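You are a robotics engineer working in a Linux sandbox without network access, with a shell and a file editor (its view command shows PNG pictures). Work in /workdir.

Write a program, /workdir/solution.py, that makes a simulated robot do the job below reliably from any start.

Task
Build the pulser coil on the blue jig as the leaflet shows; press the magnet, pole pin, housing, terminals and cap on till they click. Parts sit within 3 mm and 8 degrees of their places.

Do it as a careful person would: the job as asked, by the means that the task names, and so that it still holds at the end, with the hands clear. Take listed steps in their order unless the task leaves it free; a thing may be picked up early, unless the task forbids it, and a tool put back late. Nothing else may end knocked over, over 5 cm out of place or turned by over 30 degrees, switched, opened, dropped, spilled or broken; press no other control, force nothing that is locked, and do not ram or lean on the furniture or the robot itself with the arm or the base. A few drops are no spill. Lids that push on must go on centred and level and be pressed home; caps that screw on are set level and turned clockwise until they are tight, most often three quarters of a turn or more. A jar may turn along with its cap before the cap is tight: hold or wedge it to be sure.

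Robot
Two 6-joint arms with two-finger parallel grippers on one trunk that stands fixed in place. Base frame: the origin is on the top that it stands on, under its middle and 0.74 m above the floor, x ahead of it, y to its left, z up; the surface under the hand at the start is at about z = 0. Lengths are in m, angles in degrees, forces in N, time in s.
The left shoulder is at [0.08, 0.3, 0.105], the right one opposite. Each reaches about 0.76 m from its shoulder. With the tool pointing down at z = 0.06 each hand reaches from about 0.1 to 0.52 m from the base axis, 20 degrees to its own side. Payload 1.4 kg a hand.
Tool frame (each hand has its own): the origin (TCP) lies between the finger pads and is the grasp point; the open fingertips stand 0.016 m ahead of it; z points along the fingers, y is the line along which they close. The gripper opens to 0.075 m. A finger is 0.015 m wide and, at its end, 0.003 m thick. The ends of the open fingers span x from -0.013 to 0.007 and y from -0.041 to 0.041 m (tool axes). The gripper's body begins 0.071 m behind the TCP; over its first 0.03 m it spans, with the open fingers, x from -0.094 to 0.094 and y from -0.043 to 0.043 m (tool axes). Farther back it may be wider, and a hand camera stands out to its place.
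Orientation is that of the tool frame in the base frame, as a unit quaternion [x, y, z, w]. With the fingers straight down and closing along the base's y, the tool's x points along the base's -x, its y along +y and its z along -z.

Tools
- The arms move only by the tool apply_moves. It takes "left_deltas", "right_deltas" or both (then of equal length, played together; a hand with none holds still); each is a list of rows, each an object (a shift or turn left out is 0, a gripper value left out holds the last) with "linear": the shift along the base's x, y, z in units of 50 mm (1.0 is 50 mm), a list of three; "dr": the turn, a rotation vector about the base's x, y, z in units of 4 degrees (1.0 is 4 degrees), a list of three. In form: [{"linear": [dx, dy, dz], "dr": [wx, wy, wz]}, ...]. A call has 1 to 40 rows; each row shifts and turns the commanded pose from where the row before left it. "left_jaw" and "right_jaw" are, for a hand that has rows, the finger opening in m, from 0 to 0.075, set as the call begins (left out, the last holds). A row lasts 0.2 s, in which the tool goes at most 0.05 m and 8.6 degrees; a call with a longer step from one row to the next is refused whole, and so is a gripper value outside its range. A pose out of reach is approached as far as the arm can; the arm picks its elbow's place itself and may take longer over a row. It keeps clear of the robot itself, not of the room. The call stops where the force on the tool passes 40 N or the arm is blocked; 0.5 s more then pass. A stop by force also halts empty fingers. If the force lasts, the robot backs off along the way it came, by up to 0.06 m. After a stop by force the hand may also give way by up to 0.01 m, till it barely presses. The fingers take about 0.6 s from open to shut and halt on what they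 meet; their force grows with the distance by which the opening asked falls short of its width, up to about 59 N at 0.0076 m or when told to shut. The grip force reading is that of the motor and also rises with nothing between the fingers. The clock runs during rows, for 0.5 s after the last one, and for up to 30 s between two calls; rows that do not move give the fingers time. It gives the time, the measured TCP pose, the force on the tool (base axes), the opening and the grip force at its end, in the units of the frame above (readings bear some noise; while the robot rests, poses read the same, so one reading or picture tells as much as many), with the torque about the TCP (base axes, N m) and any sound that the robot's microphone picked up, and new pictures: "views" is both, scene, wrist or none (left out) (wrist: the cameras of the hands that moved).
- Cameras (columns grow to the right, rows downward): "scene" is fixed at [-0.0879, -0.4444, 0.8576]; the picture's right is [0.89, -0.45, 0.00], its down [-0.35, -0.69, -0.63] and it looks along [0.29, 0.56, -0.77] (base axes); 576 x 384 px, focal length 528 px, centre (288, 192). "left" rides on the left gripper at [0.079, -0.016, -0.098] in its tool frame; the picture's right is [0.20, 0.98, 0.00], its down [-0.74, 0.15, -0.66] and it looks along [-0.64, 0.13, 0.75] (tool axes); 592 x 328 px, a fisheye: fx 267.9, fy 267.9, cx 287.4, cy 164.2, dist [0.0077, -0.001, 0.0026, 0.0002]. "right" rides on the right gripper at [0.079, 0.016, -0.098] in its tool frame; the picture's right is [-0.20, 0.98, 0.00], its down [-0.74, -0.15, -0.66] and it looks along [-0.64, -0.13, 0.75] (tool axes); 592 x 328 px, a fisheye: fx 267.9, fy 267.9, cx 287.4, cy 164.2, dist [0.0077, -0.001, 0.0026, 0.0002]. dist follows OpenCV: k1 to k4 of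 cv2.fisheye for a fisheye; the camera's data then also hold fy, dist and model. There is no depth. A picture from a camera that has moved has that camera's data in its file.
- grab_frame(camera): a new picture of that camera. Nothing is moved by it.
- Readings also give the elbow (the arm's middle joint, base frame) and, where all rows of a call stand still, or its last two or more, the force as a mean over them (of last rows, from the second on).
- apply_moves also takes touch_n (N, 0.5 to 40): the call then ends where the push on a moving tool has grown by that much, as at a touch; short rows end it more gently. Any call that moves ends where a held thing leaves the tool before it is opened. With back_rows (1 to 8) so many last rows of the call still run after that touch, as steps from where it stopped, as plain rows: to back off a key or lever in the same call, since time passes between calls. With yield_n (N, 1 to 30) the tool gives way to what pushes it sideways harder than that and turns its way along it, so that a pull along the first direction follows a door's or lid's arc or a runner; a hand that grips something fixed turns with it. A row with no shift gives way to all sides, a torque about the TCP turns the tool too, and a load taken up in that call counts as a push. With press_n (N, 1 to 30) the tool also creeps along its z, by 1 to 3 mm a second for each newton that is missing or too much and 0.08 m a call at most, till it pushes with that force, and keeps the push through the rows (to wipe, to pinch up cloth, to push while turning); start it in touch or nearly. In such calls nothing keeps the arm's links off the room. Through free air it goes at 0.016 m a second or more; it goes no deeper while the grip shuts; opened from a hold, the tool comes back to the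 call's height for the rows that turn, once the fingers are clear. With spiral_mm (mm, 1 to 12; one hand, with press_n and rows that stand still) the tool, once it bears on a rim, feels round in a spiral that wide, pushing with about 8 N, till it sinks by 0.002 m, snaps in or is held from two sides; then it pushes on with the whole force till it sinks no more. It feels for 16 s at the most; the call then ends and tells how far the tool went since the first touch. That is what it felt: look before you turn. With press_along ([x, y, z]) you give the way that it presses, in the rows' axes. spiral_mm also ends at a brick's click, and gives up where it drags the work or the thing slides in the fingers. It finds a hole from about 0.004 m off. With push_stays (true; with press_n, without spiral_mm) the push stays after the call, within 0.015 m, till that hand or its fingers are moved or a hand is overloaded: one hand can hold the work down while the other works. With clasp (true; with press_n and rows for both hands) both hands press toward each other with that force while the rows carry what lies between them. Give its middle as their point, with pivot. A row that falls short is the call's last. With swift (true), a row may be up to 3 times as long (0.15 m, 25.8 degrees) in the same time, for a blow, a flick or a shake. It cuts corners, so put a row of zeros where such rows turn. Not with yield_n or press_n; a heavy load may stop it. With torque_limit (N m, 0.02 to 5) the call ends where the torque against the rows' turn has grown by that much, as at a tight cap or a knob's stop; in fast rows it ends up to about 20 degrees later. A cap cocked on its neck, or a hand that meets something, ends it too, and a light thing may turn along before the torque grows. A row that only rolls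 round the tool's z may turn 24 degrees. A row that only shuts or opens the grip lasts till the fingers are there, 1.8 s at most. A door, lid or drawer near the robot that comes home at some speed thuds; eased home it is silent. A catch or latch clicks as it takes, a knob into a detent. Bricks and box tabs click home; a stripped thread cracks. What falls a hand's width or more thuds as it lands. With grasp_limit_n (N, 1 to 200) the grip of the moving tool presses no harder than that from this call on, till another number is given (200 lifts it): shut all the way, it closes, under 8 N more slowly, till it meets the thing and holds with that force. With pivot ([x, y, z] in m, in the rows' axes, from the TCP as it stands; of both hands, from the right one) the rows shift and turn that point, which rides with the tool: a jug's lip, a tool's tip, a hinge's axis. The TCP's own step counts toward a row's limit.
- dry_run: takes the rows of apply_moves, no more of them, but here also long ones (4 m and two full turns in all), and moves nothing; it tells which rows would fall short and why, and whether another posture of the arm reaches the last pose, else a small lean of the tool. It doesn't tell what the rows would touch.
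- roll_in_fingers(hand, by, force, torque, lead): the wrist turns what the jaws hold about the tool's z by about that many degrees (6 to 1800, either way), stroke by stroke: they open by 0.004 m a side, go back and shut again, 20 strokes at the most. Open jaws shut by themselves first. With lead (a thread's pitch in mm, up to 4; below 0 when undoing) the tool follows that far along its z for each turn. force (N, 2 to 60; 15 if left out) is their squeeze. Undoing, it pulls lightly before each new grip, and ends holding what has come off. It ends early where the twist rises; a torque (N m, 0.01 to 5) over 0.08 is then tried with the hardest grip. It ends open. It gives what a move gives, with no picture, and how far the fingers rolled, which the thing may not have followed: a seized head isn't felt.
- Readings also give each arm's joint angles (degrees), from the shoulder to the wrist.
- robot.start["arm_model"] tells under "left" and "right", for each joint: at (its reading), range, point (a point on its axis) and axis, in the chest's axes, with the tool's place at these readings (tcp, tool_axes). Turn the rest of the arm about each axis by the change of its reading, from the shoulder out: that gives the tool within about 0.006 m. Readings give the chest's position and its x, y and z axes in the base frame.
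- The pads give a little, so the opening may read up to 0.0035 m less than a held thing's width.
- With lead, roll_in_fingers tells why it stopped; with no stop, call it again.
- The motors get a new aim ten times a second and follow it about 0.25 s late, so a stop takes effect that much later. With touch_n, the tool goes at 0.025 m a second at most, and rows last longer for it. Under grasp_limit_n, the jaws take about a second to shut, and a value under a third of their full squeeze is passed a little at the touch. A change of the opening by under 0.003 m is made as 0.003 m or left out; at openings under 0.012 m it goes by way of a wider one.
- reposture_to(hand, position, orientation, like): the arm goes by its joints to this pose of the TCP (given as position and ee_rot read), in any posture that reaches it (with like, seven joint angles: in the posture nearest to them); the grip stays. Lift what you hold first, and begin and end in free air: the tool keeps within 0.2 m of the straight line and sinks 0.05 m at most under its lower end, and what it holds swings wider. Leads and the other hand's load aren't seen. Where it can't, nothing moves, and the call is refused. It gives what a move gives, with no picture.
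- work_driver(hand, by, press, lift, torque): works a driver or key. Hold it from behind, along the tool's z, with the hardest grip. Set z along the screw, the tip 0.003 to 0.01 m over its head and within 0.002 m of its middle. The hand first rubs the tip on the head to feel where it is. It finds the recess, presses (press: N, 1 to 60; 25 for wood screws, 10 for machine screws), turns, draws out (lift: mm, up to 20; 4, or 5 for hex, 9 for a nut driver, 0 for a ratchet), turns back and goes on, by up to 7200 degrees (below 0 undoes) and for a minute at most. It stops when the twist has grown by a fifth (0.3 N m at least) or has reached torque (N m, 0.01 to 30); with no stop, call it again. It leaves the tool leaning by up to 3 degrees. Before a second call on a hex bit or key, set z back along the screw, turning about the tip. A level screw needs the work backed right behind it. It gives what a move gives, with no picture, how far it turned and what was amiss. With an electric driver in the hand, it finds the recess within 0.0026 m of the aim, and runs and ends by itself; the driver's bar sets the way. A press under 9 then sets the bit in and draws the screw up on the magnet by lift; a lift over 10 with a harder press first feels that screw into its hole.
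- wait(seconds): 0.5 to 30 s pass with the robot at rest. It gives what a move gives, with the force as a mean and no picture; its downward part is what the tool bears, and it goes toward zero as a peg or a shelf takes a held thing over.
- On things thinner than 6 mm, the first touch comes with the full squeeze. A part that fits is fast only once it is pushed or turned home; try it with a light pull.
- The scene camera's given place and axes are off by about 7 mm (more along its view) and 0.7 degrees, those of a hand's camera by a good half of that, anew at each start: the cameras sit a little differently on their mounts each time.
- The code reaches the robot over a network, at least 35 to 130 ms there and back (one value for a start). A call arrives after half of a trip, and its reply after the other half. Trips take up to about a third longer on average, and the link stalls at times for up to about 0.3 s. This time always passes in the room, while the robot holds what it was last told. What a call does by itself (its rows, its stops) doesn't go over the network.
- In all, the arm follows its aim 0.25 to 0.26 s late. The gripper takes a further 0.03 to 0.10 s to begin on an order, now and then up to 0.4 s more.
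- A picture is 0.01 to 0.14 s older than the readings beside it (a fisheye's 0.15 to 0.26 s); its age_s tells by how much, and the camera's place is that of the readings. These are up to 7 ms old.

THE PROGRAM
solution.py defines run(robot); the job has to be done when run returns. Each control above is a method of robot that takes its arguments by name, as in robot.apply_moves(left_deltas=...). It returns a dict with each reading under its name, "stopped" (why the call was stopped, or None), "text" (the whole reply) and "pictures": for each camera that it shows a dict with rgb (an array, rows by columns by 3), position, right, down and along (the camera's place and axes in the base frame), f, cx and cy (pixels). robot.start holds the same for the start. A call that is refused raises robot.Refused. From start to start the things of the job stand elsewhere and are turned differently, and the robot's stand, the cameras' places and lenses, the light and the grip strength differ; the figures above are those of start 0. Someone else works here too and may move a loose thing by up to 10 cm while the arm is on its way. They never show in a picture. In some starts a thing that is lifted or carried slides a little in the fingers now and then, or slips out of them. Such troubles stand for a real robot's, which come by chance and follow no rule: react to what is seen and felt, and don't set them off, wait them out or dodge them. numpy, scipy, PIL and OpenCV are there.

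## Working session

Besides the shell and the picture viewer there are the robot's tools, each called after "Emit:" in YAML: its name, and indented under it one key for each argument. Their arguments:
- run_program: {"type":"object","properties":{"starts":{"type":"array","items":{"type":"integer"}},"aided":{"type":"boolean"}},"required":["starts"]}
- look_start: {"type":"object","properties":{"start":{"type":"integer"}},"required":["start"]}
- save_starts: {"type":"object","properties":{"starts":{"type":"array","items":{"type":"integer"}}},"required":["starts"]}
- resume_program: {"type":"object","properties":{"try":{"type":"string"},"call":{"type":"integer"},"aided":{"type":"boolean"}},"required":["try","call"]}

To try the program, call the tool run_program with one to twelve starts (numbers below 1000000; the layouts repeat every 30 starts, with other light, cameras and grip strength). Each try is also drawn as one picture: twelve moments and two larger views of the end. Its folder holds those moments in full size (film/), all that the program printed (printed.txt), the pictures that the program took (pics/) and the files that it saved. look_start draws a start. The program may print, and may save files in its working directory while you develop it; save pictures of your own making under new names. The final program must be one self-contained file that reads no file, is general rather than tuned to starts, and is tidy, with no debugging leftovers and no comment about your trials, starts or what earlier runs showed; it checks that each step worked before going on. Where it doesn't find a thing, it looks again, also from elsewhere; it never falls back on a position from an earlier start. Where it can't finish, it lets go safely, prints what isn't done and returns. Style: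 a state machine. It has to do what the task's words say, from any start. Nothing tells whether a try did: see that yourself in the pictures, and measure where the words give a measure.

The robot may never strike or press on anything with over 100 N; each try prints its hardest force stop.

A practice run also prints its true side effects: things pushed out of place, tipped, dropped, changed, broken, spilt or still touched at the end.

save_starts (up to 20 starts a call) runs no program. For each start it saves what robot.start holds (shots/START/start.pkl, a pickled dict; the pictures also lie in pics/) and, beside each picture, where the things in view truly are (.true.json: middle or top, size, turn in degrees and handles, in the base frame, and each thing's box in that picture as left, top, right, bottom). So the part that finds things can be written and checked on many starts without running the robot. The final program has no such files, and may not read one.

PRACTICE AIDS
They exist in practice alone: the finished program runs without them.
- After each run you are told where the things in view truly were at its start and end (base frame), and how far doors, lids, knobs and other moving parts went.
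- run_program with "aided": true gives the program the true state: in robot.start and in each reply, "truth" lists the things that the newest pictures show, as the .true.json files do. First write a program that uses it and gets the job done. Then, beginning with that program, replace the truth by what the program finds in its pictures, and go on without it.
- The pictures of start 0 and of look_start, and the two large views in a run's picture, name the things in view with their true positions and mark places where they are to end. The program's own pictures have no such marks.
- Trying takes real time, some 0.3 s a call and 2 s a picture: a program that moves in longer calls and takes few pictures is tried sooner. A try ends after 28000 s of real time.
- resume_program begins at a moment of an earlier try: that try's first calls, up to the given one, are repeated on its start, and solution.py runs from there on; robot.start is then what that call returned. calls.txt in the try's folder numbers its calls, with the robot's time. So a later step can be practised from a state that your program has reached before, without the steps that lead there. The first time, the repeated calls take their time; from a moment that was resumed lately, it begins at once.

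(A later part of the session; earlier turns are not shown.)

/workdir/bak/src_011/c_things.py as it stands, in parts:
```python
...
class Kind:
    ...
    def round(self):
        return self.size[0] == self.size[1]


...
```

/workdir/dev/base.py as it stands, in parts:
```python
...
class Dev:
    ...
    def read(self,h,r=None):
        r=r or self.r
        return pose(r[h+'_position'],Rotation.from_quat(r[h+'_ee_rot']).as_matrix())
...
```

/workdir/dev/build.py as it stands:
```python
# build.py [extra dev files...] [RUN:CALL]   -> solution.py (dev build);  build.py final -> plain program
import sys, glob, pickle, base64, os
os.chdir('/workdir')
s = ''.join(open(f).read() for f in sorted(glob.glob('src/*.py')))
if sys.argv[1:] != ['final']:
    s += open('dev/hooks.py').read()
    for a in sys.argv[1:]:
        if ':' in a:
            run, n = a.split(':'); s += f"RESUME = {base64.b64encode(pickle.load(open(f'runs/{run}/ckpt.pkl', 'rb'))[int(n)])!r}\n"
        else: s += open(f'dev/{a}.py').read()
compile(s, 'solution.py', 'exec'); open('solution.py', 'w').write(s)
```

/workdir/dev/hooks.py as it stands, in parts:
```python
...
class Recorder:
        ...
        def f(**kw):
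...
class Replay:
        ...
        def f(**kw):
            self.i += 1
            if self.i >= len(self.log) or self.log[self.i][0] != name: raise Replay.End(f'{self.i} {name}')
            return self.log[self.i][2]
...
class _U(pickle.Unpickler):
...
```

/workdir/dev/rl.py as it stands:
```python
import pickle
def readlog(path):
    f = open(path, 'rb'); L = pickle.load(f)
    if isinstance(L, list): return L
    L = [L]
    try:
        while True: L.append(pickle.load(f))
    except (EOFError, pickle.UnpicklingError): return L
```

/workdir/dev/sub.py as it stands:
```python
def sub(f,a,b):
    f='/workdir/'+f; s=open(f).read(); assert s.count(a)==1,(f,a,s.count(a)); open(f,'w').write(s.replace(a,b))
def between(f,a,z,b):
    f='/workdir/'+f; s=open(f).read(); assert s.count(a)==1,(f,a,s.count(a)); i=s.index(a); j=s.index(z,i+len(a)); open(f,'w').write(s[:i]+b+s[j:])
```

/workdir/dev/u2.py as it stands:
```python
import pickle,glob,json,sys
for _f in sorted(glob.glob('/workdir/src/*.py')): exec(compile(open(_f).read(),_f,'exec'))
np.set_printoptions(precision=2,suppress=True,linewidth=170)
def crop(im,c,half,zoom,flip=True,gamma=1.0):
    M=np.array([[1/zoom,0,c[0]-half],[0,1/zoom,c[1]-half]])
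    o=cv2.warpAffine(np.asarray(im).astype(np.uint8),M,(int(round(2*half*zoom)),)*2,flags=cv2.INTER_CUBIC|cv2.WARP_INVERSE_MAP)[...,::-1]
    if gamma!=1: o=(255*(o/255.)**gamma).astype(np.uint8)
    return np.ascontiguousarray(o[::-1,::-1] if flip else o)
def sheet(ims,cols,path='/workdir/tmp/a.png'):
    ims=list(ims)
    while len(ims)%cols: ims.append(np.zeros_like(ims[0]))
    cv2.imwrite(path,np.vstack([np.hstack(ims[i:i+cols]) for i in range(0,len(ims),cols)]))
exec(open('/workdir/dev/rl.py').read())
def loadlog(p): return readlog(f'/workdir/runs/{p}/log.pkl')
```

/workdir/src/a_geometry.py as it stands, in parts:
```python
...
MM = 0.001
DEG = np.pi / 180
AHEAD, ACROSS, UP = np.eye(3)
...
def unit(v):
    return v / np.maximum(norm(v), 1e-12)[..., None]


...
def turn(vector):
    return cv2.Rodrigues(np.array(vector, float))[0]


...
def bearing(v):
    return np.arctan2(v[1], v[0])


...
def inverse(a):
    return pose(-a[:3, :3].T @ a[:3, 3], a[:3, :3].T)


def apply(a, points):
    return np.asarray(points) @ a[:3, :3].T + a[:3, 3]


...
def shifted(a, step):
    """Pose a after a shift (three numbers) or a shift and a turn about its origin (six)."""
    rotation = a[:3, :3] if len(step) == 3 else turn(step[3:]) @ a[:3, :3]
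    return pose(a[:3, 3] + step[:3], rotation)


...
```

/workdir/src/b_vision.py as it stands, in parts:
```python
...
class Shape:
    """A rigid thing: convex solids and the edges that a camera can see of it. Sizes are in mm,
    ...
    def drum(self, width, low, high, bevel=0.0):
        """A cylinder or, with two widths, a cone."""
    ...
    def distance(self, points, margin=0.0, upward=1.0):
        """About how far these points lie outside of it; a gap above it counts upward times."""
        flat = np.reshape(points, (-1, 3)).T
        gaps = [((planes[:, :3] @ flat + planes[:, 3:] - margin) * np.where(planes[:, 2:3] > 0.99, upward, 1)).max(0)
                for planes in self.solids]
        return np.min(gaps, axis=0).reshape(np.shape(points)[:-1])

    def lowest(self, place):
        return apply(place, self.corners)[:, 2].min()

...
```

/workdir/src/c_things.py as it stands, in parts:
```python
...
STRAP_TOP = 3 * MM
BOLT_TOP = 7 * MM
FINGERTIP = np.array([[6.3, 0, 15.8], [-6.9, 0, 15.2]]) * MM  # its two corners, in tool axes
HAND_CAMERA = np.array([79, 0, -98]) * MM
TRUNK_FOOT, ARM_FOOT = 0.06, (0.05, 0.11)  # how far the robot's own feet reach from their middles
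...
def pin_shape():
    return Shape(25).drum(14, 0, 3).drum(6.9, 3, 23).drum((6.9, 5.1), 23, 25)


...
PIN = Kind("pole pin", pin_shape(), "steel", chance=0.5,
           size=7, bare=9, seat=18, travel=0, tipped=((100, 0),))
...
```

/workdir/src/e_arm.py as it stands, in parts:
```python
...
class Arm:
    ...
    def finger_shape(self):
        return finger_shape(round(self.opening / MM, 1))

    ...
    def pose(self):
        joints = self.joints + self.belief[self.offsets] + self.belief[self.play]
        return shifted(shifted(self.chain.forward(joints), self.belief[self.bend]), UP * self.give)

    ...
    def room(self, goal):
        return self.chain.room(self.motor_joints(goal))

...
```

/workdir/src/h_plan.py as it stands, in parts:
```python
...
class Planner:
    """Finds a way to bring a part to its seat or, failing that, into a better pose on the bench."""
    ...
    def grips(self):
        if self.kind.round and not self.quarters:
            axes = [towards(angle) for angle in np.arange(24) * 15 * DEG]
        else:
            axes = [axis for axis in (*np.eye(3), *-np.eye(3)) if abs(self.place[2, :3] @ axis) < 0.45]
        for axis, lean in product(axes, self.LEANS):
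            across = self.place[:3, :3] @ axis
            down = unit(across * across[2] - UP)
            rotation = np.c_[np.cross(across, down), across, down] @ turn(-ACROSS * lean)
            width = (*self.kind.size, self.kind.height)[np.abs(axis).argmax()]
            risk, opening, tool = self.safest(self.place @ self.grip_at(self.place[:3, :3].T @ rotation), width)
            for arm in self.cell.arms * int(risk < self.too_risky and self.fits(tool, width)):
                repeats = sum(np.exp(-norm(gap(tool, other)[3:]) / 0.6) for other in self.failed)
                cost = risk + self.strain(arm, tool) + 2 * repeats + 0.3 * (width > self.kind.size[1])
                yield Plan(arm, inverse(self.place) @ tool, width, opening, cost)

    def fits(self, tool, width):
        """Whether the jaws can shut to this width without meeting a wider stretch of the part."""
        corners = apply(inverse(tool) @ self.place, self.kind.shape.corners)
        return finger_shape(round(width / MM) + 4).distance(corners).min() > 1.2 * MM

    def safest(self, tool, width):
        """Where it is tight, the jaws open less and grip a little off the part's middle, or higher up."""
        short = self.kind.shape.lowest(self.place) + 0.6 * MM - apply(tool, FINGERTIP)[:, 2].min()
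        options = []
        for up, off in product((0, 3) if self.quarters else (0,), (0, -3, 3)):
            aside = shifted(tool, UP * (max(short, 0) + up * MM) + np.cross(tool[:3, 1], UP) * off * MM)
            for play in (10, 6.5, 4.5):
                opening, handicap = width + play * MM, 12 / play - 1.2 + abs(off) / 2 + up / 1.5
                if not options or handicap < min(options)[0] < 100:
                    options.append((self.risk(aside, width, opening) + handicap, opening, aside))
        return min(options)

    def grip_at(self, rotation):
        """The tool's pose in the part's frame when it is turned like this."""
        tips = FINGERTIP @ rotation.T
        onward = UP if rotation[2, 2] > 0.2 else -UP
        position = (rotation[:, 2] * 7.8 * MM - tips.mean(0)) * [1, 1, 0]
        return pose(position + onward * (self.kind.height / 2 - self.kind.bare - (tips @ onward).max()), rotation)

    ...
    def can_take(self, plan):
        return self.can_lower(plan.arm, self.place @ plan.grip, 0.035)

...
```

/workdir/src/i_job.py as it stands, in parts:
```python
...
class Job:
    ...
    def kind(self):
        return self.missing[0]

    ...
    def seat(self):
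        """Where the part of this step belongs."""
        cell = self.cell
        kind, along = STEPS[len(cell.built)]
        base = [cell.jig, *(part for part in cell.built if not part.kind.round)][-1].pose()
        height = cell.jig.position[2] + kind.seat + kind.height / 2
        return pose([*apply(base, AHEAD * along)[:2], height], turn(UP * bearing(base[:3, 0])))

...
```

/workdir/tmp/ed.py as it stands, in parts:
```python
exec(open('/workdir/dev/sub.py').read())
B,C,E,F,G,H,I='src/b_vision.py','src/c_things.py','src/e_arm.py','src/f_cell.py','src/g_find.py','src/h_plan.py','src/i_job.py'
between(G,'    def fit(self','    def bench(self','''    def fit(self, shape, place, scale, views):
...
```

```bash
cd /workdir && cat src/b_vision.py
```

```text
# --------------------------------------------------------------------- pictures and shapes

RUN = 5  # edge samples that are judged together
SLOPE_UNIT = 100  # slopes of pictures are kept as whole numbers

# Hues, as log(red / green) and log(blue / green) less those of the bench, and how much they vary.
HUES = {"bench": (0, 0, 0.14), "wood": (0.35, -0.14, 0.13), "blue": (-0.21, 0.55, 0.28),
        "red": (1.35, 0.03, 0.5), "green": (-0.64, -0.43, 0.38), "grey": (0.2, 0.12, 0.15)}


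class View:
    """One picture, with its lens and the camera's pose."""

    def __init__(self, picture):
        self.rgb = np.asarray(picture["rgb"])
        self.focal = np.array([picture["f"], picture.get("fy", picture["f"])])
        self.centre = np.array([picture["cx"], picture["cy"]]) - 0.5
        self.fisheye = np.r_[picture["dist"][::-1], 1] if picture.get("model") == "fisheye" else None
        axes = np.transpose([picture["right"], picture["down"], picture["along"]])
        self.pose = pose(picture["position"], turn(turn_vector(axes)))
        self.blockers = []

    def moved_to(self, camera):
        view = copy(self)
        view.pose = camera
        return view

    def in_blue(self):
        """The same view with only the blueness of each pixel, which shading hardly changes."""
        logs, view = np.log(np.float32(self.rgb) + 8), copy(self)
        view.rgb = np.clip(logs[..., 2] - logs[..., :2].mean(-1), 0, 0.5) * 200
        view.slopes, view.soft_slopes = image_slopes(view.rgb, 0.8), image_slopes(view.rgb, 1.8)
        return view

    @cached_property
    def evened(self):
        """The same view with its shadows lifted, so that faint edges show in them."""
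        lifted, view = 150 * np.log(np.float32(self.rgb) + 25), copy(self)
        view.slopes, view.soft_slopes = image_slopes(lifted, 0.6), image_slopes(lifted, 1.2)
        return view

    @cached_property
    def paints(self):
        """For each paint, how much each pixel looks like it. Steel is told from a glare
        by edges that run in all directions."""
        red, green, blue = cv2.split(np.log(cv2.GaussianBlur(np.float32(self.rgb), (0, 0), 0.8) + 6))
        hue, light = np.dstack([red - green, blue - green]), (red + green + blue) / 3
        near = hue[:len(hue) // 2:4, ::4].reshape(-1, 2)
        usual = (-0.17, -0.16)
        hue -= np.median([usual, *near[norm(near - usual) < 0.16]], axis=0)
        paints = {name: 1 / (1 + (norm(hue - np.float32((a, b))) / far) ** 6) for name, (a, b, far) in HUES.items()}
        bench = paints["bench"][::4, ::4] ** 2 + 1e-4
        around = cv2.GaussianBlur(light[::4, ::4] * bench, (0, 0), 10) / cv2.GaussianBlur(bench, (0, 0), 10)
        lighter = light - cv2.resize(around, light.shape[::-1])
        paints["white"] = paints["grey"] * np.clip(lighter / 0.35, 0, 1)
        paints["black"] = paints["grey"] ** 0.5 * np.clip(0.7 * paints["grey"] - lighter / 0.35, 0, 1)
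        dx, dy = np.float32(self.evened.slopes) / SLOPE_UNIT
        xx, xy, yy = (cv2.GaussianBlur((a * b).sum(-1), (0, 0), 3) for a, b in ((dx, dx), (dx, dy), (dy, dy)))
        least = np.maximum(0.47 * (xx + yy) - np.hypot((xx - yy) / 2, xy), 0)
        paints["detail"] = least / (least + 40)
        paints["steel"] = paints["grey"] * paints["detail"]
        return {name: np.uint8(255 * image) for name, image in paints.items()}

    @cached_property
    def slopes(self):
        return image_slopes(self.rgb, 0.6)

    @cached_property
    def soft_slopes(self):
        return image_slopes(self.rgb, 1.2)

    def pixels(self, local):
        """Pixels of points in the camera's frame."""
        if self.fisheye is None:
            return local[..., :2] / local[..., 2:] * self.focal + self.centre
        off = np.maximum(norm(local[..., :2])[..., None], 1e-9)
        angle = np.arctan2(off, local[..., 2:])
        radius = angle * np.polyval(self.fisheye, angle ** 2)
        return local[..., :2] / off * radius * self.focal + self.centre

    def project(self, points):
        return self.pixels(apply(inverse(self.pose), points))

    def shows(self, pixels):
        inside = ((pixels > 3) & (pixels < np.array(self.rgb.shape[1::-1]) - 4)).all(-1)
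        return inside & (self.fisheye is None or norm(pixels - self.centre) < 1.04 * self.focal[0])

    def sees(self, points):
        """The pixels of points in the room, and how well each is seen: 0 if not at all."""
        local = apply(inverse(self.pose), points)
        pixels = self.pixels(local)
        seen = self.shows(pixels)
        for shape, where, _ in self.blockers:
            back = inverse(where)
            seen[seen] = ~shape.hides(back[:3, 3], apply(back, local[seen]), 4 * MM)
        return pixels.astype(np.float32), seen * (0.25 / np.maximum(norm(local), 0.18)) ** 3

    def rays(self, pixels):
        flat = (np.asarray(pixels, float) - self.centre) / self.focal
        off = np.maximum(norm(flat)[..., None], 1e-9)
        angle = np.arctan(off)
        if self.fisheye is not None:
            for _ in range(4):
                angle = off / np.polyval(self.fisheye, angle ** 2)
        return np.concatenate([flat / off * np.sin(angle), np.cos(angle)], -1) @ self.pose[:3, :3].T

    def on_level(self, pixels, height):
        """Where the rays of these pixels meet a level plane."""
        rays = self.rays(pixels)
        return self.pose[:3, 3] + rays * (height - self.pose[2, 3]) / np.minimum(rays[..., 2:], -0.01)


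def image_slopes(image, blur):
    smooth = cv2.GaussianBlur(np.float32(image), (0, 0), blur) * SLOPE_UNIT / 2
    return [np.int16(cv2.Sobel(smooth, -1, dx, 1 - dx, ksize=1)) for dx in (1, 0)]


class Shape:
    """A rigid thing: convex solids and the edges that a camera can see of it. Sizes are in mm,
    heights count from its foot, and its origin lies at half its height."""

    def __init__(self, height=0.0, pitch=2.5):
        self.height, self.pitch = height * MM, pitch
        self.solids, self.corners = [], np.zeros((0, 3))
        self.points = self.steps = self.outward = np.zeros((0, RUN, 3))
        self.radius = np.zeros((0, RUN, 1))
        self.creased = np.zeros(0, bool)

    def _metres(self, corners):
        return np.asarray(corners, float) * MM - UP * self.height / 2

    def _wire(self, corners, radius, outward, creased=True):
        def runs(a):
            return ((a[1:] + a[:-1]) / 2).reshape(-1, RUN, a.shape[1])
        corners = self._metres(corners)
        count = len(corners) // RUN
        self.points = np.r_[self.points, runs(corners)]
        self.steps = np.r_[self.steps, np.diff(corners, axis=0).reshape(-1, RUN, 3)]
        self.outward = np.r_[self.outward, unit(runs(np.broadcast_to(outward, corners.shape)))]
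        self.radius = np.r_[self.radius, runs(np.linspace(*np.broadcast_to(radius, 2), len(corners))[:, None] * MM)]
        self.creased = np.r_[self.creased, np.full(count, creased)]
        return self

    def line(self, a, b, radius=0.0, outward=(0, 0, 0), creased=True):
        count = max(1, round(norm(np.subtract(b, a)) / self.pitch))
        return self._wire(np.linspace(a, b, count * RUN + 1), radius, outward, creased)

    def circle(self, width, z, x=0.0, bevel=0.0, facing=1):
        angle = np.linspace(0, 2 * np.pi, max(6, round(np.pi * width / self.pitch)) * RUN + 1)
        out = np.c_[np.cos(angle), np.sin(angle), 0 * angle]
        return self._wire(out * (width / 2 - bevel) + [x, 0, z - facing * bevel], bevel, out + facing * UP)

    def solid(self, corners):
        self.corners = np.r_[self.corners, self._metres(corners)]
        planes = ConvexHull(self._metres(corners)).equations
        planes = planes[np.unique(planes.round(6), axis=0, return_index=True)[1]]
        self.solids.append(planes + [0, 0, 0, 0.03 * MM])
        return self

    def block(self, length, width, low, high, x=0.0, bevel=0.0, creased=True):
        signs = np.array(list(product((-1, 1), repeat=3)))
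        middle, half = np.array([x, 0, (low + high) / 2]), np.array([length, width, high - low]) / 2
        for p, q in product(signs, signs):
            if (q - p).sum() == 2 and (q >= p).all():
                self.line(middle + p * (half - bevel), middle + q * (half - bevel), bevel, p + q, creased)
        return self.solid(middle + signs * (half - 0.3 * bevel))

    def drum(self, width, low, high, bevel=0.0):
        """A cylinder or, with two widths, a cone."""
        widths = np.broadcast_to(width, 2)
        self.circle(widths[0], low, 0, bevel, -1).circle(widths[1], high, 0, bevel)
        for side in (-1, 1):
            self.line((0, 0, low + bevel), (0, 0, high - bevel), side * widths / 2)
        return self.solid([towards(a) * (w / 2 - 0.3 * bevel) + UP * z for a in np.arange(16) * np.pi / 8
                           for w, z in zip(widths, (low + 0.3 * bevel, high - 0.3 * bevel))])

    def contour(self, eye):
        """The edges as seen from eye, and which of them can show at all. A rounded edge shows
        where the line of sight grazes it, or else as a crease."""
        side = unit(np.cross(self.steps, self.points - eye))
        lean = (side * self.outward).sum(-1, keepdims=True)
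        crease = (np.abs(lean) < 0.707) & self.outward.any(-1, keepdims=True)
        way = np.where(crease, self.outward, np.where(lean < 0, -side, side))
        return self.points + way * self.radius, self.creased[:, None] | ~crease[..., 0]

    def distance(self, points, margin=0.0, upward=1.0):
        """About how far these points lie outside of it; a gap above it counts upward times."""
        flat = np.reshape(points, (-1, 3)).T
        gaps = [((planes[:, :3] @ flat + planes[:, 3:] - margin) * np.where(planes[:, 2:3] > 0.99, upward, 1)).max(0)
                for planes in self.solids]
        return np.min(gaps, axis=0).reshape(np.shape(points)[:-1])

    def lowest(self, place):
        return apply(place, self.corners)[:, 2].min()

    def hides(self, eye, points, margin=0.0):
        rays = np.ascontiguousarray((points - eye).reshape(-1, 3).T, np.float32)
        hidden = np.zeros(rays.shape[1], bool)
        for planes in self.solids:
            outside = planes[:, :3] @ eye + planes[:, 3] - margin + 1e-12
            nearness = np.float32(-planes[:, :3] / outside[:, None]) @ rays  # over 1 where a ray crosses a plane
            hidden |= nearness[outside > 0].min(0, initial=np.inf) > nearness[outside < 0].max(0, initial=1)
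        return hidden.reshape(points.shape[:-1])


class Outline:
    """The visible edges of a shape at a place in a camera's frame."""

    def __init__(self, view, shape, place, blockers):
        eye = inverse(place)[:3, 3]
        points, seen = shape.contour(eye)
        seen &= ~shape.hides(eye, points)
        whole = seen.all(1).sum()
        local = apply(place, points)
        for other, where, margin in blockers:
            back = inverse(where)
            seen[seen] = ~other.hides(back[:3, 3], apply(back, local[seen]), margin)
        at = view.pixels(local)
        keep = (seen & view.shows(at)).all(1)
        self.view, self.points, self.at = view, points[keep], at[keep]
        self.share = keep.sum() / whole
        along = view.pixels(apply(place, self.points + shape.steps[keep] / 100)) - self.at
        self.length = norm(along).sum(1) * 100
        self.normal = unit(along[..., ::-1] * [1, -1]).astype(np.float32)

    def contrast(self, slopes, offsets, method):
        """The colour step across each run of edge samples, at each offset."""
        spots = np.float32(self.at[:, :, None]) + np.float32(offsets)
        flat = spots.reshape(-1, spots.shape[2], 2)
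        total = sum(self.normal[:, None, :, k] @ np.float32(cv2.remap(image, flat, None, method)).reshape(len(spots), RUN, -1)
                    for k, image in enumerate(slopes))
        return norm(total.reshape(len(spots), spots.shape[2], -1)) / (RUN * SLOPE_UNIT)

    def nearest_edges(self, reach):
        """For each run: how many pixels away the picture has an edge, and how strong it is."""
        far = np.ceil(reach * 2.5 + 0.5)
        steps = np.arange(-far, far + 0.1, 0.5)
        power = self.contrast(self.view.slopes, self.normal[:, :, None] * steps[:, None], cv2.INTER_CUBIC)
        a, b, c = power[:, :-2], power[:, 1:-1], power[:, 2:]
        merit = ((b >= a) & (b > c)) * np.sqrt(b) * np.exp(-0.5 * (steps[1:-1] / reach) ** 2)
        best = np.arange(len(merit)), merit.argmax(1)
        a, b, c, found = a[best], b[best], c[best], merit[best] > 0
        offset = steps[1:-1][best[1]] + 0.25 * (a - c) / np.minimum(a - 2 * b + c, -1e-6)
        return offset * found, b * found

    def rates(self, place, ways):
        """By how many pixels each run moves across itself for each way of moving the shape."""
        moved = np.array([apply(shifted(place, way * 1e-4), self.points) for way in ways])
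        return ((self.view.pixels(moved) - self.at) * self.normal).sum(-1).mean(-1).T * 1e4

    def sweep(self, shifts):
        """How well the outline lies on edges when it is slid over the picture."""
        power = self.contrast(self.view.soft_slopes, shifts, cv2.INTER_LINEAR)
        return self.length @ (power / (power + 6)) / self.length.sum()


@dataclass
class Match:
    """A shape fitted to a picture."""

    place: np.ndarray
    certainty: np.ndarray  # information matrix, in units of the expected spread
    score: float  # share of the visible outline that lies on edges
    share: float  # share of the outline that is visible
    surprise: float  # squared distance from the expected place, in standard deviations

    @property
    def merit(self):
        return self.score - 0.002 * self.surprise


def refine(view, shape, expected, ways, start, blockers, reaches=(2, 1.4, 1, 0.8, 0.8)):
    """Pull a shape's outline onto the nearest edges. The rows of ways span its expected spread."""
    place = start
    for reach in reaches:
        outline = Outline(view, shape, place, blockers)
        if len(outline.at) < 5:
            return None
        offset, power = outline.nearest_edges(reach)
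        rates = outline.rates(place, ways)
        off = np.linalg.solve(ways.T, gap(expected, place))
        crisp = power ** 2 / (power ** 2 + 25)
        step = np.zeros(6)
        for scale in (1.0, 0.8, 0.7):
            agree = crisp / (1 + ((offset - rates @ step) / (scale * reach)) ** 2) ** 1.5
            weight = agree * np.minimum(outline.length / 6, 1.5) / 0.35 ** 2
            certainty = rates.T @ (rates * weight[:, None])
            step = np.linalg.solve(certainty + np.eye(6), rates.T @ (weight * offset) - off)
        place = shifted(place, step @ ways)
    score = outline.length @ agree / outline.length.sum()
    return Match(place, certainty, score, outline.share, ((off + step) ** 2).sum())


def match(view, shape, expected, ways, blockers):
    """Find a shape near where it is expected: slide some likely outlines over the picture and
    refine the best of them. None if it isn't in view."""
    outline = Outline(view, shape, expected, blockers)
    if len(outline.at) < 5:
        return None
    middle = outline.points.mean((0, 1))
    spot = view.pixels(apply(expected, middle))
    slide = np.array([view.pixels(apply(shifted(expected, way * 1e-4), middle)) - spot for way in ways]) * 1e4
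    undo = np.linalg.pinv(slide)
    reach = np.clip(3 * norm(slide.T).max(), 3, 50)
    steps = np.linspace(-reach, reach, 2 * int(min(reach, 8 + reach / 3)) + 1)
    shifts = np.array(list(product(steps, steps)))
    shifts = shifts[norm(shifts) <= reach]

    # The other ways change the outline's form; those that matter are tried in steps.
    reform = np.eye(6) - slide @ undo
    _, sizes, mixes = np.linalg.svd(outline.rates(expected, reform @ ways), full_matrices=False)
    counts = np.minimum(sizes[:3] / np.sqrt(len(outline.at)), (3, 1, 1)).astype(int)
    starts = []
    for amounts in product(*(np.arange(-n, n + 1) * 2 / (n + 0.5) for n in counts)):
        mix = np.array(amounts) @ mixes[:3] @ reform
        outline = Outline(view, shape, shifted(expected, mix @ ways), blockers)
        if len(outline.at) >= 5:
            offs = mix + shifts @ undo
            scores = outline.sweep(shifts) - 0.002 * (offs ** 2).sum(1)
            starts.append((scores.max(), shifted(expected, offs[scores.argmax()] @ ways)))
    starts = [start for _, start in sorted(starts, key=lambda s: -s[0])[:3]]
    reaches = (3, 2.4) * (len(starts) > 1) + (1.8, 1.4, 1, 0.8, 0.8)
    found = [refine(view, shape, expected, ways, start, blockers, reaches) for start in starts]
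    found.append(refine(view, shape, expected, ways, expected, blockers))
    return max(filter(None, found), key=lambda m: m.merit, default=None)
```

```bash
cd /workdir && cat > dev/ck.py <<'E'
# exec this; load(run, call) -> Job from a checkpoint (offline)
exec(open('/workdir/dev/u2.py').read()); exec(open('/workdir/dev/hooks.py').read())
np.set_printoptions(precision=2,suppress=True,linewidth=170)
def load(run,n):
    st,job,_=_U(io.BytesIO(zlib.decompress(pickle.load(open(f'/workdir/runs/{run}/ckpt.pkl','rb'))[n]))).load()
    for a in job.cell.arms: a.fingers.shape=a.finger_shape()
    return job
E
dev/s 022_start137 | cut -c1-260
cat > tmp/t17.py <<'E'
exec(open('/workdir/dev/ck.py').read())
j=load('022_start148',164); p=Planner(j.cell,j.part,j.seat())
print(p.place, p.quarters, p.kind.shape.lowest(p.place))
axes=[axis for axis in (*np.eye(3), *-np.eye(3)) if abs(p.place[2, :3] @ axis) < 0.45]
for axis,lean in product(axes,p.LEANS):
    across = p.place[:3, :3] @ axis; down = unit(across * across[2] - UP)
    rotation = np.c_[np.cross(across, down), across, down] @ turn(-ACROSS * lean)
    width = (*p.kind.size, p.kind.height)[np.abs(axis).argmax()]
    risk, opening, tool = p.safest(p.place @ p.grip_at(p.place[:3, :3].T @ rotation), width)
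    c=apply(inverse(tool) @ p.place, p.kind.shape.corners)
    print(axis,round(lean/DEG),round(width*1e3),f'risk {risk:.1f}',f'fit {finger_shape(round(width / MM) + 4).distance(c).min()*1e3:.2f}','tips',(apply(inverse(p.place)@tool,FINGERTIP)*1e3).round(1).ravel(),[round(a.room(tool)/DEG) for a in j.cell.arms])
E
python3 tmp/t17.py
```

```text
0:FIND_JIG bracket 0:CALIBRATE bracket 28:SURVEY 66:I bracket 72:G 90:C 96:N 101:P 106:I magnet 114:G 130:C 138:N 148:P 153:I pole pin 161:G 161! neither hand can take it where it lies 162:I pole pin 168:G 168! neither hand can take it where it lies 169:I pole
[[ 0.18  0.17  0.97  0.42]
 [ 0.98 -0.03 -0.17  0.03]
 [ 0.    0.98 -0.17  0.01]
 [ 0.    0.    0.    1.  ]] 1 0.0
[1. 0. 0.] -36 7 risk 1639649654400639232.0 fit 2.06 tips [-0.   1.9 -4.6 -0.  -3.4  7.5] [-57, -57]
[1. 0. 0.] -30 7 risk 386833214696169.9 fit 2.05 tips [-0.   0.7 -4.6 -0.  -3.3  8. ] [-57, -57]
[1. 0. 0.] -20 7 risk 457374906.2 fit 2.05 tips [-0.  -1.5 -4.4 -0.  -3.2  8.7] [-57, -57]
[1. 0. 0.] -10 7 risk 72043.5 fit 2.06 tips [-0.  -3.7 -4.3 -0.  -3.1  8.9] [-57, -57]
[1. 0. 0.] 0 7 risk 6.1 fit 0.48 tips [-0.  -6.  -7.1 -0.  -3.1  5.8] [-57, 8]
[1. 0. 0.] 10 7 risk 0.4 fit -1.57 tips [-0.  -6.4 -9.3 -0.  -1.3  2.9] [8, 16]
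[1. 0. 0.] 20 7 risk 0.5 fit -1.57 tips [ 0.  -6.2 -8.4  0.   0.9  2.8] [13, 21]
[1. 0. 0.] 30 7 risk 0.6 fit -1.57 tips [-0.  -6.  -7.  -0.   3.   2.7] [17, 25]
[1. 0. 0.] 36 7 risk 4.5 fit -1.04 tips [-0.  -2.8 -6.6 -0.   7.1  2.2] [19, 28]
[0. 0. 1.] -36 25 risk 287.1 fit -1.18 tips [10.1  1.8 -4.3 -0.9 -5.5 -4.3] [-20, -57]
[0. 0. 1.] -30 25 risk 282.0 fit -1.26 tips [ 9.8  0.6 -4.3 -2.  -5.5 -4.3] [-19, -57]
[0. 0. 1.] -20 25 risk 275.4 fit -1.51 tips [ 9.  -1.5 -4.2 -3.6 -5.5 -4.2] [-18, -57]
[0. 0. 1.] -10 25 risk 271.5 fit -1.76 tips [ 7.9 -3.7 -4.  -5.2 -5.4 -4. ] [-18, -57]
[0. 0. 1.] 0 25 risk 108.2 fit -1.90 tips [ 6.6 -5.4 -4.  -6.6 -4.8 -4. ] [-19, -5]
[0. 0. 1.] 10 25 risk 113.5 fit -1.58 tips [ 5.1 -5.4 -4.1 -7.8 -2.6 -4.1] [-21, 6]
[0. 0. 1.] 20 25 risk 123.4 fit -1.38 tips [ 3.4 -5.5 -4.3 -8.8 -0.4 -4.3] [-57, 12]
[0. 0. 1.] 30 25 risk 140.5 fit -1.31 tips [ 1.7 -5.5 -4.4 -9.5  1.6 -4.4] [-57, 15]
[0. 0. 1.] 36 25 risk 158.9 fit -1.33 tips [ 0.6 -5.5 -4.4 -9.7  2.8 -4.4] [-57, 16]
[-1. -0. -0.] -36 7 risk 123.3 fit -1.49 tips [ 0.   3.2  2.8 -0.  -5.9 -6.8] [3, -32]
[-1. -0. -0.] -30 7 risk 3.9 fit -1.04 tips [ 0.   4.9  2.3  0.  -3.1 -8.2] [3, -32]
[-1. -0. -0.] -20 7 risk 2.4 fit -1.24 tips [ 0.  -0.2  2.9  0.  -6.3 -8.9] [2, -32]
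[-1. -0. -0.] -10 7 risk 1.8 fit -1.20 tips [-0.  -2.5  3.  -0.  -6.4 -9.6] [-1, -33]
[-1. -0. -0.] 0 7 risk 7.8 fit -0.67 tips [-0.  -0.7  5.5 -0.  -2.4 -7.6] [-4, -35]
[-1. -0. -0.] 10 7 risk 72043.0 fit 0.74 tips [ 0.  -3.2  8.8 -0.  -2.6 -4.4] [-8, -38]
[-1. -0. -0.] 20 7 risk 75906505.2 fit 1.98 tips [-0.  -3.2  8.4 -0.  -0.4 -4.5] [-57, -41]
[-1. -0. -0.] 30 7 risk 315370204704.9 fit 1.98 tips [-0.  -3.4  7.6 -0.   1.7 -4.6] [-57, -57]
[-1. -0. -0.] 36 7 risk 20532113924540.9 fit 1.98 tips [-0.  -3.5  6.9 -0.   2.8 -4.7] [-57, -57]
[-0. -0. -1.] -36 25 risk 300.3 fit -1.18 tips [-10.1   1.8  -4.3   0.9  -5.5  -4.3] [-57, 20]
[-0. -0. -1.] -30 25 risk 287.8 fit -1.26 tips [-9.8  0.6 -4.3  2.  -5.5 -4.3] [-57, 19]
[-0. -0. -1.] -20 25 risk 276.7 fit -1.51 tips [-9.  -1.5 -4.2  3.6 -5.5 -4.2] [-57, 16]
[-0. -0. -1.] -10 25 risk 272.1 fit -1.76 tips [-7.9 -3.7 -4.   5.2 -5.4 -4. ] [-57, 14]
[-0. -0. -1.] 0 25 risk 108.2 fit -1.90 tips [-6.6 -5.4 -4.   6.6 -4.8 -4. ] [-57, 6]
[-0. -0. -1.] 10 25 risk 112.9 fit -1.58 tips [-5.1 -5.4 -4.1  7.8 -2.6 -4.1] [-57, -3]
[-0. -0. -1.] 20 25 risk 122.2 fit -1.38 tips [-3.4 -5.5 -4.3  8.8 -0.4 -4.3] [10, -15]
[-0. -0. -1.] 30 25 risk 137.3 fit -1.31 tips [-1.7 -5.5 -4.4  9.5  1.6 -4.4] [16, -57]
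[-0. -0. -1.] 36 25 risk 149.0 fit -1.33 tips [-0.6 -5.5 -4.4  9.7  2.8 -4.4] [19, -57]
```

```bash
cd /workdir && python3 - <<'E'
exec(open('dev/sub.py').read())
between('src/h_plan.py','''            width = (*self.kind.size, self.kind.height)''','''                repeats = sum(''','''            grip = self.grip_at(self.place[:3, :3].T @ rotation)
            width = (*self.kind.size, self.kind.height)[np.abs(axis).argmax()]
            if self.kind is PIN and grip[2, 2] > 0.2:  # coming from the head's side, the fingers take the head
                grip, width = shifted(grip, -UP * 6 * MM), max(width, PIN_HEAD * MM)
            risk, opening, tool = self.safest(self.place @ grip, width)
            for arm in self.cell.arms * int(risk < self.too_risky):
''')
between('src/h_plan.py','''        options = []
        for up, off in product(''','''    def grip_at(''','''        options = [(np.inf, width, tool)]
        for up, off in product((0, 3) if self.quarters else (0,), (0, -3, 3)):
            aside = shifted(tool, UP * (max(short, 0) + up * MM) + np.cross(tool[:3, 1], UP) * off * MM)
            for play in (10, 6.5, 4.5) if self.fits(aside, width) else ():
                opening, handicap = width + play * MM, 12 / play - 1.2 + abs(off) / 2 + up / 1.5
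                if len(options) == 1 or handicap < min(options)[0] < 100:
                    options.append((self.risk(aside, width, opening) + handicap, opening, aside))
        return min(options)

''')
sub('src/c_things.py','''BOLT_TOP = 7 * MM
''','''BOLT_TOP = 7 * MM
PIN_HEAD = 14  # mm across
''')
sub('src/c_things.py','Shape(25).drum(14, 0, 3)','Shape(25).drum(PIN_HEAD, 0, 3)')
E
cat > tmp/t17.py <<'E'
exec(open('/workdir/dev/ck.py').read())
for run,n in (('022_start148',164),('022_start137',161)):
    j=load(run,n); p=Planner(j.cell,j.part,j.seat())
    print(p.place[:3,2],p.place[:3,3]*1e3)
    for g in sorted(p.grips(),key=lambda g:g.cost):
        if not p.can_take(g): continue
        t=p.place@g.grip
        r=[f(g) for f in (p.to_seat,p.to_its_foot,p.to_free_spot)]
        print(g.arm.name,'lean',round(np.arcsin(t[2,0])/DEG),'head',round(bearing(t[:3,1])/DEG-90),round(g.width*1e3),round(g.opening*1e3),f'cost {g.cost:.1f}','tips',(apply(g.grip,FINGERTIP)*1e3).round(1).ravel(),[x and (round(x.cost,1),x.spot is not None and ((x.spot@inverse(g.grip))[:3,2:].T.ravel()).round(2)) for x in r])
E
python3 tmp/t17.py
```

```text
[ 0.97 -0.17 -0.17] [419.24  29.92   5.24]
left lean -10 head -10 14 24 cost 2.4 tips [ -0.   -7.4 -15.1   0.   -2.3  -2.9] [None, None, (np.float64(8.4), array([-0.95, -0.24, -0.17,  0.18, -0.  ,  0.01]))]
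right lean -10 head -10 14 24 cost 3.2 tips [ -0.   -7.4 -15.1   0.   -2.3  -2.9] [None, None, (np.float64(9.2), array([-0.95,  0.25, -0.17,  0.18, -0.  ,  0.01]))]
left lean -20 head -10 14 24 cost 3.3 tips [ -0.   -7.2 -14.2  -0.   -0.1  -3. ] [None, None, (np.float64(9.8), array([0.83, 0.56, 0.  , 0.21, 0.01, 0.01]))]
right lean -20 head -10 14 24 cost 4.0 tips [ -0.   -7.2 -14.2  -0.   -0.1  -3. ] [None, None, (np.float64(10.6), array([ 0.82, -0.57,  0.  ,  0.21, -0.02,  0.01]))]
left lean -30 head -10 14 24 cost 4.1 tips [ -0.   -7.  -12.8  -0.    2.   -3.1] [None, None, (np.float64(11.0), array([ 0.82,  0.56, -0.07,  0.21,  0.01,  0.01]))]
right lean -30 head -10 14 24 cost 4.8 tips [ -0.   -7.  -12.8  -0.    2.   -3.1] [None, None, (np.float64(12.2), array([ 0.81, -0.56, -0.17,  0.21, -0.02,  0.01]))]
left lean -36 head -10 14 24 cost 7.5 tips [ -0.   -6.8 -11.9  -0.    3.1  -3.1] [None, None, (np.float64(15.3), array([ 0.81,  0.55, -0.17,  0.21,  0.01,  0.01]))]
right lean -36 head -10 14 24 cost 8.3 tips [ -0.   -6.8 -11.9  -0.    3.1  -3.1] [None, None, (np.float64(16.4), array([ 0.79, -0.55, -0.28,  0.21, -0.02,  0.01]))]
right lean 30 head -190 14 24 cost 11.2 tips [  0.    4.4  -0.6   0.   -3.6 -11.1] [None, None, (np.float64(15.1), array([ 0.57, -0.81, -0.17,  0.2 , -0.02,  0.01]))]
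[ 0.11  0.98 -0.17] [445.16 220.68   5.24]
left lean -10 head 84 14 24 cost 3.2 tips [  0.   -7.4 -15.1   0.   -2.3  -2.9] [None, None, (np.float64(9.3), array([ 0.85,  0.5 , -0.17,  0.2 , -0.05,  0.01]))]
left lean -20 head 84 14 24 cost 3.9 tips [  0.   -7.2 -14.2   0.   -0.1  -3. ] [None, None, (np.float64(10.6), array([ 0.86,  0.5 ,  0.  ,  0.21, -0.05,  0.01]))]
left lean 10 head -96 14 24 cost 4.5 tips [  0.   -0.5  -3.4   0.   -4.5 -16. ] [None, None, (np.float64(7.6), array([ 0.63,  0.76, -0.17,  0.2 , -0.05,  0.01]))]
left lean -30 head 84 14 24 cost 4.7 tips [  0.   -7.  -12.8   0.    2.   -3.1] [None, None, (np.float64(11.8), array([ 0.86,  0.5 , -0.07,  0.21, -0.05,  0.01]))]
left lean -36 head 84 14 24 cost 5.1 tips [  0.   -6.8 -11.9   0.    3.1  -3.1] [None, None, (np.float64(13.0), array([ 0.85,  0.5 , -0.17,  0.21, -0.05,  0.01]))]
left lean 20 head -96 14 24 cost 6.4 tips [  0.   -0.7   0.    0.   -6.8 -11.7] [None, None, (np.float64(11.6), array([ 0.6 ,  0.72, -0.34,  0.2 , -0.05,  0.01]))]
left lean 30 head -96 14 24 cost 8.1 tips [  0.    3.9  -3.5   0.   -4.1 -14. ] [None, None, (np.float64(13.9), array([ 0.85,  0.5 , -0.17,  0.21, -0.05,  0.01]))]
```

```bash
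cd /workdir && dev/q 022_start137 60 175 '##|lowered|push' | cut -c1-170 | head -50; cat > tmp/t18.py <<'E'
exec(open('/workdir/dev/ck.py').read())
j=load('022_start137',161); print(j.cell.jig.pose()[:3,3]*1e3, bearing(j.cell.jig.pose()[:3,0])/DEG)
for a in j.cell.arms: print(a.name, j.cell.belief[a.offsets]/DEG)
E
python3 tmp/t18.py
```

```text
[66] boards 2 rig [125 309 230 709]
[66] lead cap 0.44 [-97 30 6] t0
[66] lead terminal 0.40 [-109 -195 12] t0
[66] lead terminal 0.41 [-28 84 22] t0
[66] lead bracket 0.21 [-172 107 6] t0
[66] lead housing 0.31 [52 -303 15] t0
[66] lead bobbin 0.16 [37 284 7] t0
[66] lead magnet 0.17 [-165 17 5] t0
[66] lead pole pin 0.08 [90 229 5] t100 h86
[66] == INSPECT bracket
[72] lead bracket 0.18 [-171 106 6] t0
[72] == GRASP bracket
[76] plan left at [183.6 100.5 6] t0 lean 0 heading -67 39 cost 1.76 risk 0.02 seat heading -93
[79] bracket ok 0.60 at [-171.7 104.6 6.1] t1.0 true [-174 98 6] 0
[84] bracket ok 0.53 at [-171.6 104.4 6.1] t1.2 true [-174 98 6] 0
[90] grip 28.10 41.8 
[90] == CARRY bracket
[93] bracket ok 0.45 at [-0.8 -1 42.4] t0.7 true [-1 -3 43] 1
[93] bracket ok 0.46 at [-1 -1 44.1] t4.5 true [-1 -3 43] 1
[96] bracket ok 0.45 at [0.3 -0.1 36.1] t0.5 true [1 -2 36] 1
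[96] == INSERT bracket
[101] lowered off [-0.7 0.9 0.8] F4.5
[101] == PRESS bracket
[102] push 6 off [-1.7 0.1 1.4] F6.7
[103] push 1 off [-1.8 0.2 0.5] F0.7
[103] == RELEASE bracket
[105] == CHECK bracket
[106] bracket ok 0.54 at [-0.2 1.6 22.7] t1.6 true [0 -0 22] 0
[106] == INSPECT magnet
[114] lead magnet 0.12 [-163 19 5] t0
[114] == GRASP magnet
[116] plan right at [192.2 12.1 4.8] t0 lean 0 heading 75 24 cost 2.04 risk 0.00 seat heading 42
[119] magnet ok 0.75 at [-162.3 18.2 4.8] t0.0 true [-162 11 5] 0
[123] magnet ok 0.61 at [-162.5 18.2 4.8] t0.0 true [-162 11 5] 0
[126] floor True tips [1.5 2.2] [0.5 0.9 4.6] 6.70
[130] grip 12.40 45.4 
[130] == CARRY magnet
[133] magnet ok 0.51 at [3.9 0.5 48] t1.0 true [5 -0 47] 0
[133] magnet ok 0.51 at [3.9 0.5 48] t1.0 true [5 -0 47] 0
[133] bracket ok 0.54 at [-0.7 -0.1 21.9] t0.1 true [0 -0 22] 0
[137] lowered off [4 -4.2 6.4] F2.9
[138] magnet ok 0.48 at [2.6 -3.5 33] t0.7 true [3 -4 33] 1
[138] bracket ok 0.56 at [-0.8 -0.1 21.9] t0.1 true [0 -0 22] 0
[138] == INSERT magnet
[143] lowered off [-1 -0.1 5.3] F5.5
[144] magnet ok 0.54 at [-0.8 -1.8 33] t0.2 true [0 -2 33] 1
[144] bracket ok 0.53 at [-0.9 -0.2 21.9] t0.2 true [0 -0 22] 0
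[147] ## heard: snap
[148] lowered off [-0.2 0.5 0.2] F5.4
[148] == PRESS magnet
[355.51  -6.57  15.91] 87.38889965370385
right [-3.04 -0.09  0.1   0.75  0.43 -3.35]
left [ 1.22 -0.04 -0.67 -4.72 -2.14  1.81]
```

```bash
cd /workdir && grep "lead magnet" runs/022_start123/dbg.txt runs/022_start133/dbg.txt | cut -c1-150; dev/q 022_start128 334 420 '##|bracket' | cut -c1-130; python3 dev/build.py
```

```text
runs/022_start123/dbg.txt:[66]     lead magnet 0.21 [65. 29.  5.] t0
runs/022_start123/dbg.txt:[153]     lead magnet 0.19 [ 58. -68.   5.] t0
runs/022_start123/dbg.txt:[159]     lead magnet 0.19 [ 58. -68.   5.] t0
runs/022_start133/dbg.txt:[66]     lead magnet 0.19 [ 113. -139.    5.] t0
runs/022_start133/dbg.txt:[154]     lead magnet 0.15 [ 117. -229.    5.] t0
runs/022_start133/dbg.txt:[160]     lead magnet 0.10 [ 118. -230.    5.] t0
[334] lead terminal 0.24 [-99 -132 16] t0
[334] == GRASP terminal
[336] plan right at [246.9 -131.9 15.5] t0 lean 0 heading 44 21 cost 2.52 risk 0.00 seat heading -257
[339] terminal ok 0.73 at [-99.7 -132.9 15.5] t0.0 true [-97 -137 22] 0
[345] terminal ok 0.61 at [-100.4 -133.1 15.5] t0.0 true [-97 -137 22] 0
[351] grip 9.70 42.6 
[351] == CARRY terminal
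[354] terminal ok 0.51 at [-4.4 17.7 80.5] t0.3 true [-4 14 87] 1
[354] terminal ok 0.51 at [-4.2 17.2 81.6] t0.5 true [-4 14 87] 1
[354] bracket ok 0.58 at [-0.5 0.3 21.7] t0.3 true [0 -0 22] 0
[354] housing ok 0.65 at [-0.5 -0.1 37.9] t0.1 true [0 -0 38] 0
[358] lowered off [-5.7 -1.3 1.3] F2.7
[359] terminal ok 0.56 at [-5.7 12 64.8] t0.6 true [-6 11 66] 1
[359] bracket ok 0.71 at [-0.5 0.1 22] t0.2 true [0 -0 22] 0
[359] housing ok 0.70 at [-0.3 -0 38.3] t0.2 true [0 -0 38] 0
[359] == INSERT terminal
[364] lowered off [0 -0.2 4.8] F2.5
[365] terminal ok 0.48 at [0.1 16.5 63.2] t0.1 true [0 16 65] 0
[365] bracket ok 0.54 at [-0.4 0.2 22] t0.2 true [0 -0 22] 0
[365] housing ok 0.65 at [-0.4 0.1 38.3] t0.2 true [0 -0 38] 0
[369] lowered off [-0.1 0.4 4.6] F4.8
[373] lowered off [1.3 0.6 6] F2.4
[376] lowered off [0.6 -1.3 5.7] F2.7
[377] terminal ok 0.51 at [0.7 14.8 64.1] t0.2 true [0 14 66] 0
[377] bracket ok 0.66 at [-0.3 0.2 22] t0.2 true [0 -0 22] 0
[377] housing ok 0.70 at [-0.2 0.2 38.3] t0.2 true [0 -0 38] 0
[380] lowered off [-0.4 -0.5 5.7] F2.7
[384] lowered off [0.3 -0.1 4.7] F4.4
[387] lowered off [-0.6 0.9 4.6] F4.2
[388] terminal ok 0.54 at [0.9 15.6 63.1] t0.1 true [1 15 65] 0
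[388] bracket ok 0.58 at [-0.1 -0 21.9] t0.2 true [0 -1 22] 0
[388] housing ok 0.70 at [-0 -0.1 38.3] t0.2 true [0 -0 38] 0
[392] lowered off [0.9 -0.4 4.3] F5.9
[395] lowered off [1.2 0.7 5.2] F4.2
[398] lowered off [-1 -0.1 5.6] F4.3
[399] terminal ok 0.52 at [0.3 14.9 64.2] t0.3 true [0 14 66] 0
[399] bracket ok 0.63 at [-0.1 -0.1 21.9] t0.2 true [0 -1 22] 0
[399] housing ok 0.71 at [0 -0.1 38.3] t0.2 true [0 -0 38] 0
[402] lowered off [-0 -1.4 5.3] F3.5
[406] lowered off [0.2 0.8 4.8] F3.7
[409] lowered off [-0.9 -0.5 5.7] F3.4
[410] terminal ok 0.50 at [-0.3 15 64.2] t0.2 true [0 14 66] 0
[410] bracket ok 0.68 at [-0 -0.1 21.9] t0.2 true [0 -1 22] 0
[410] housing ok 0.73 at [0 -0.1 38.2] t0.2 true [0 -0 38] 0
[414] lowered off [0.1 -0.1 4.2] F3.
[418] lowered off [0.1 1.9 5.7] F3.5
```

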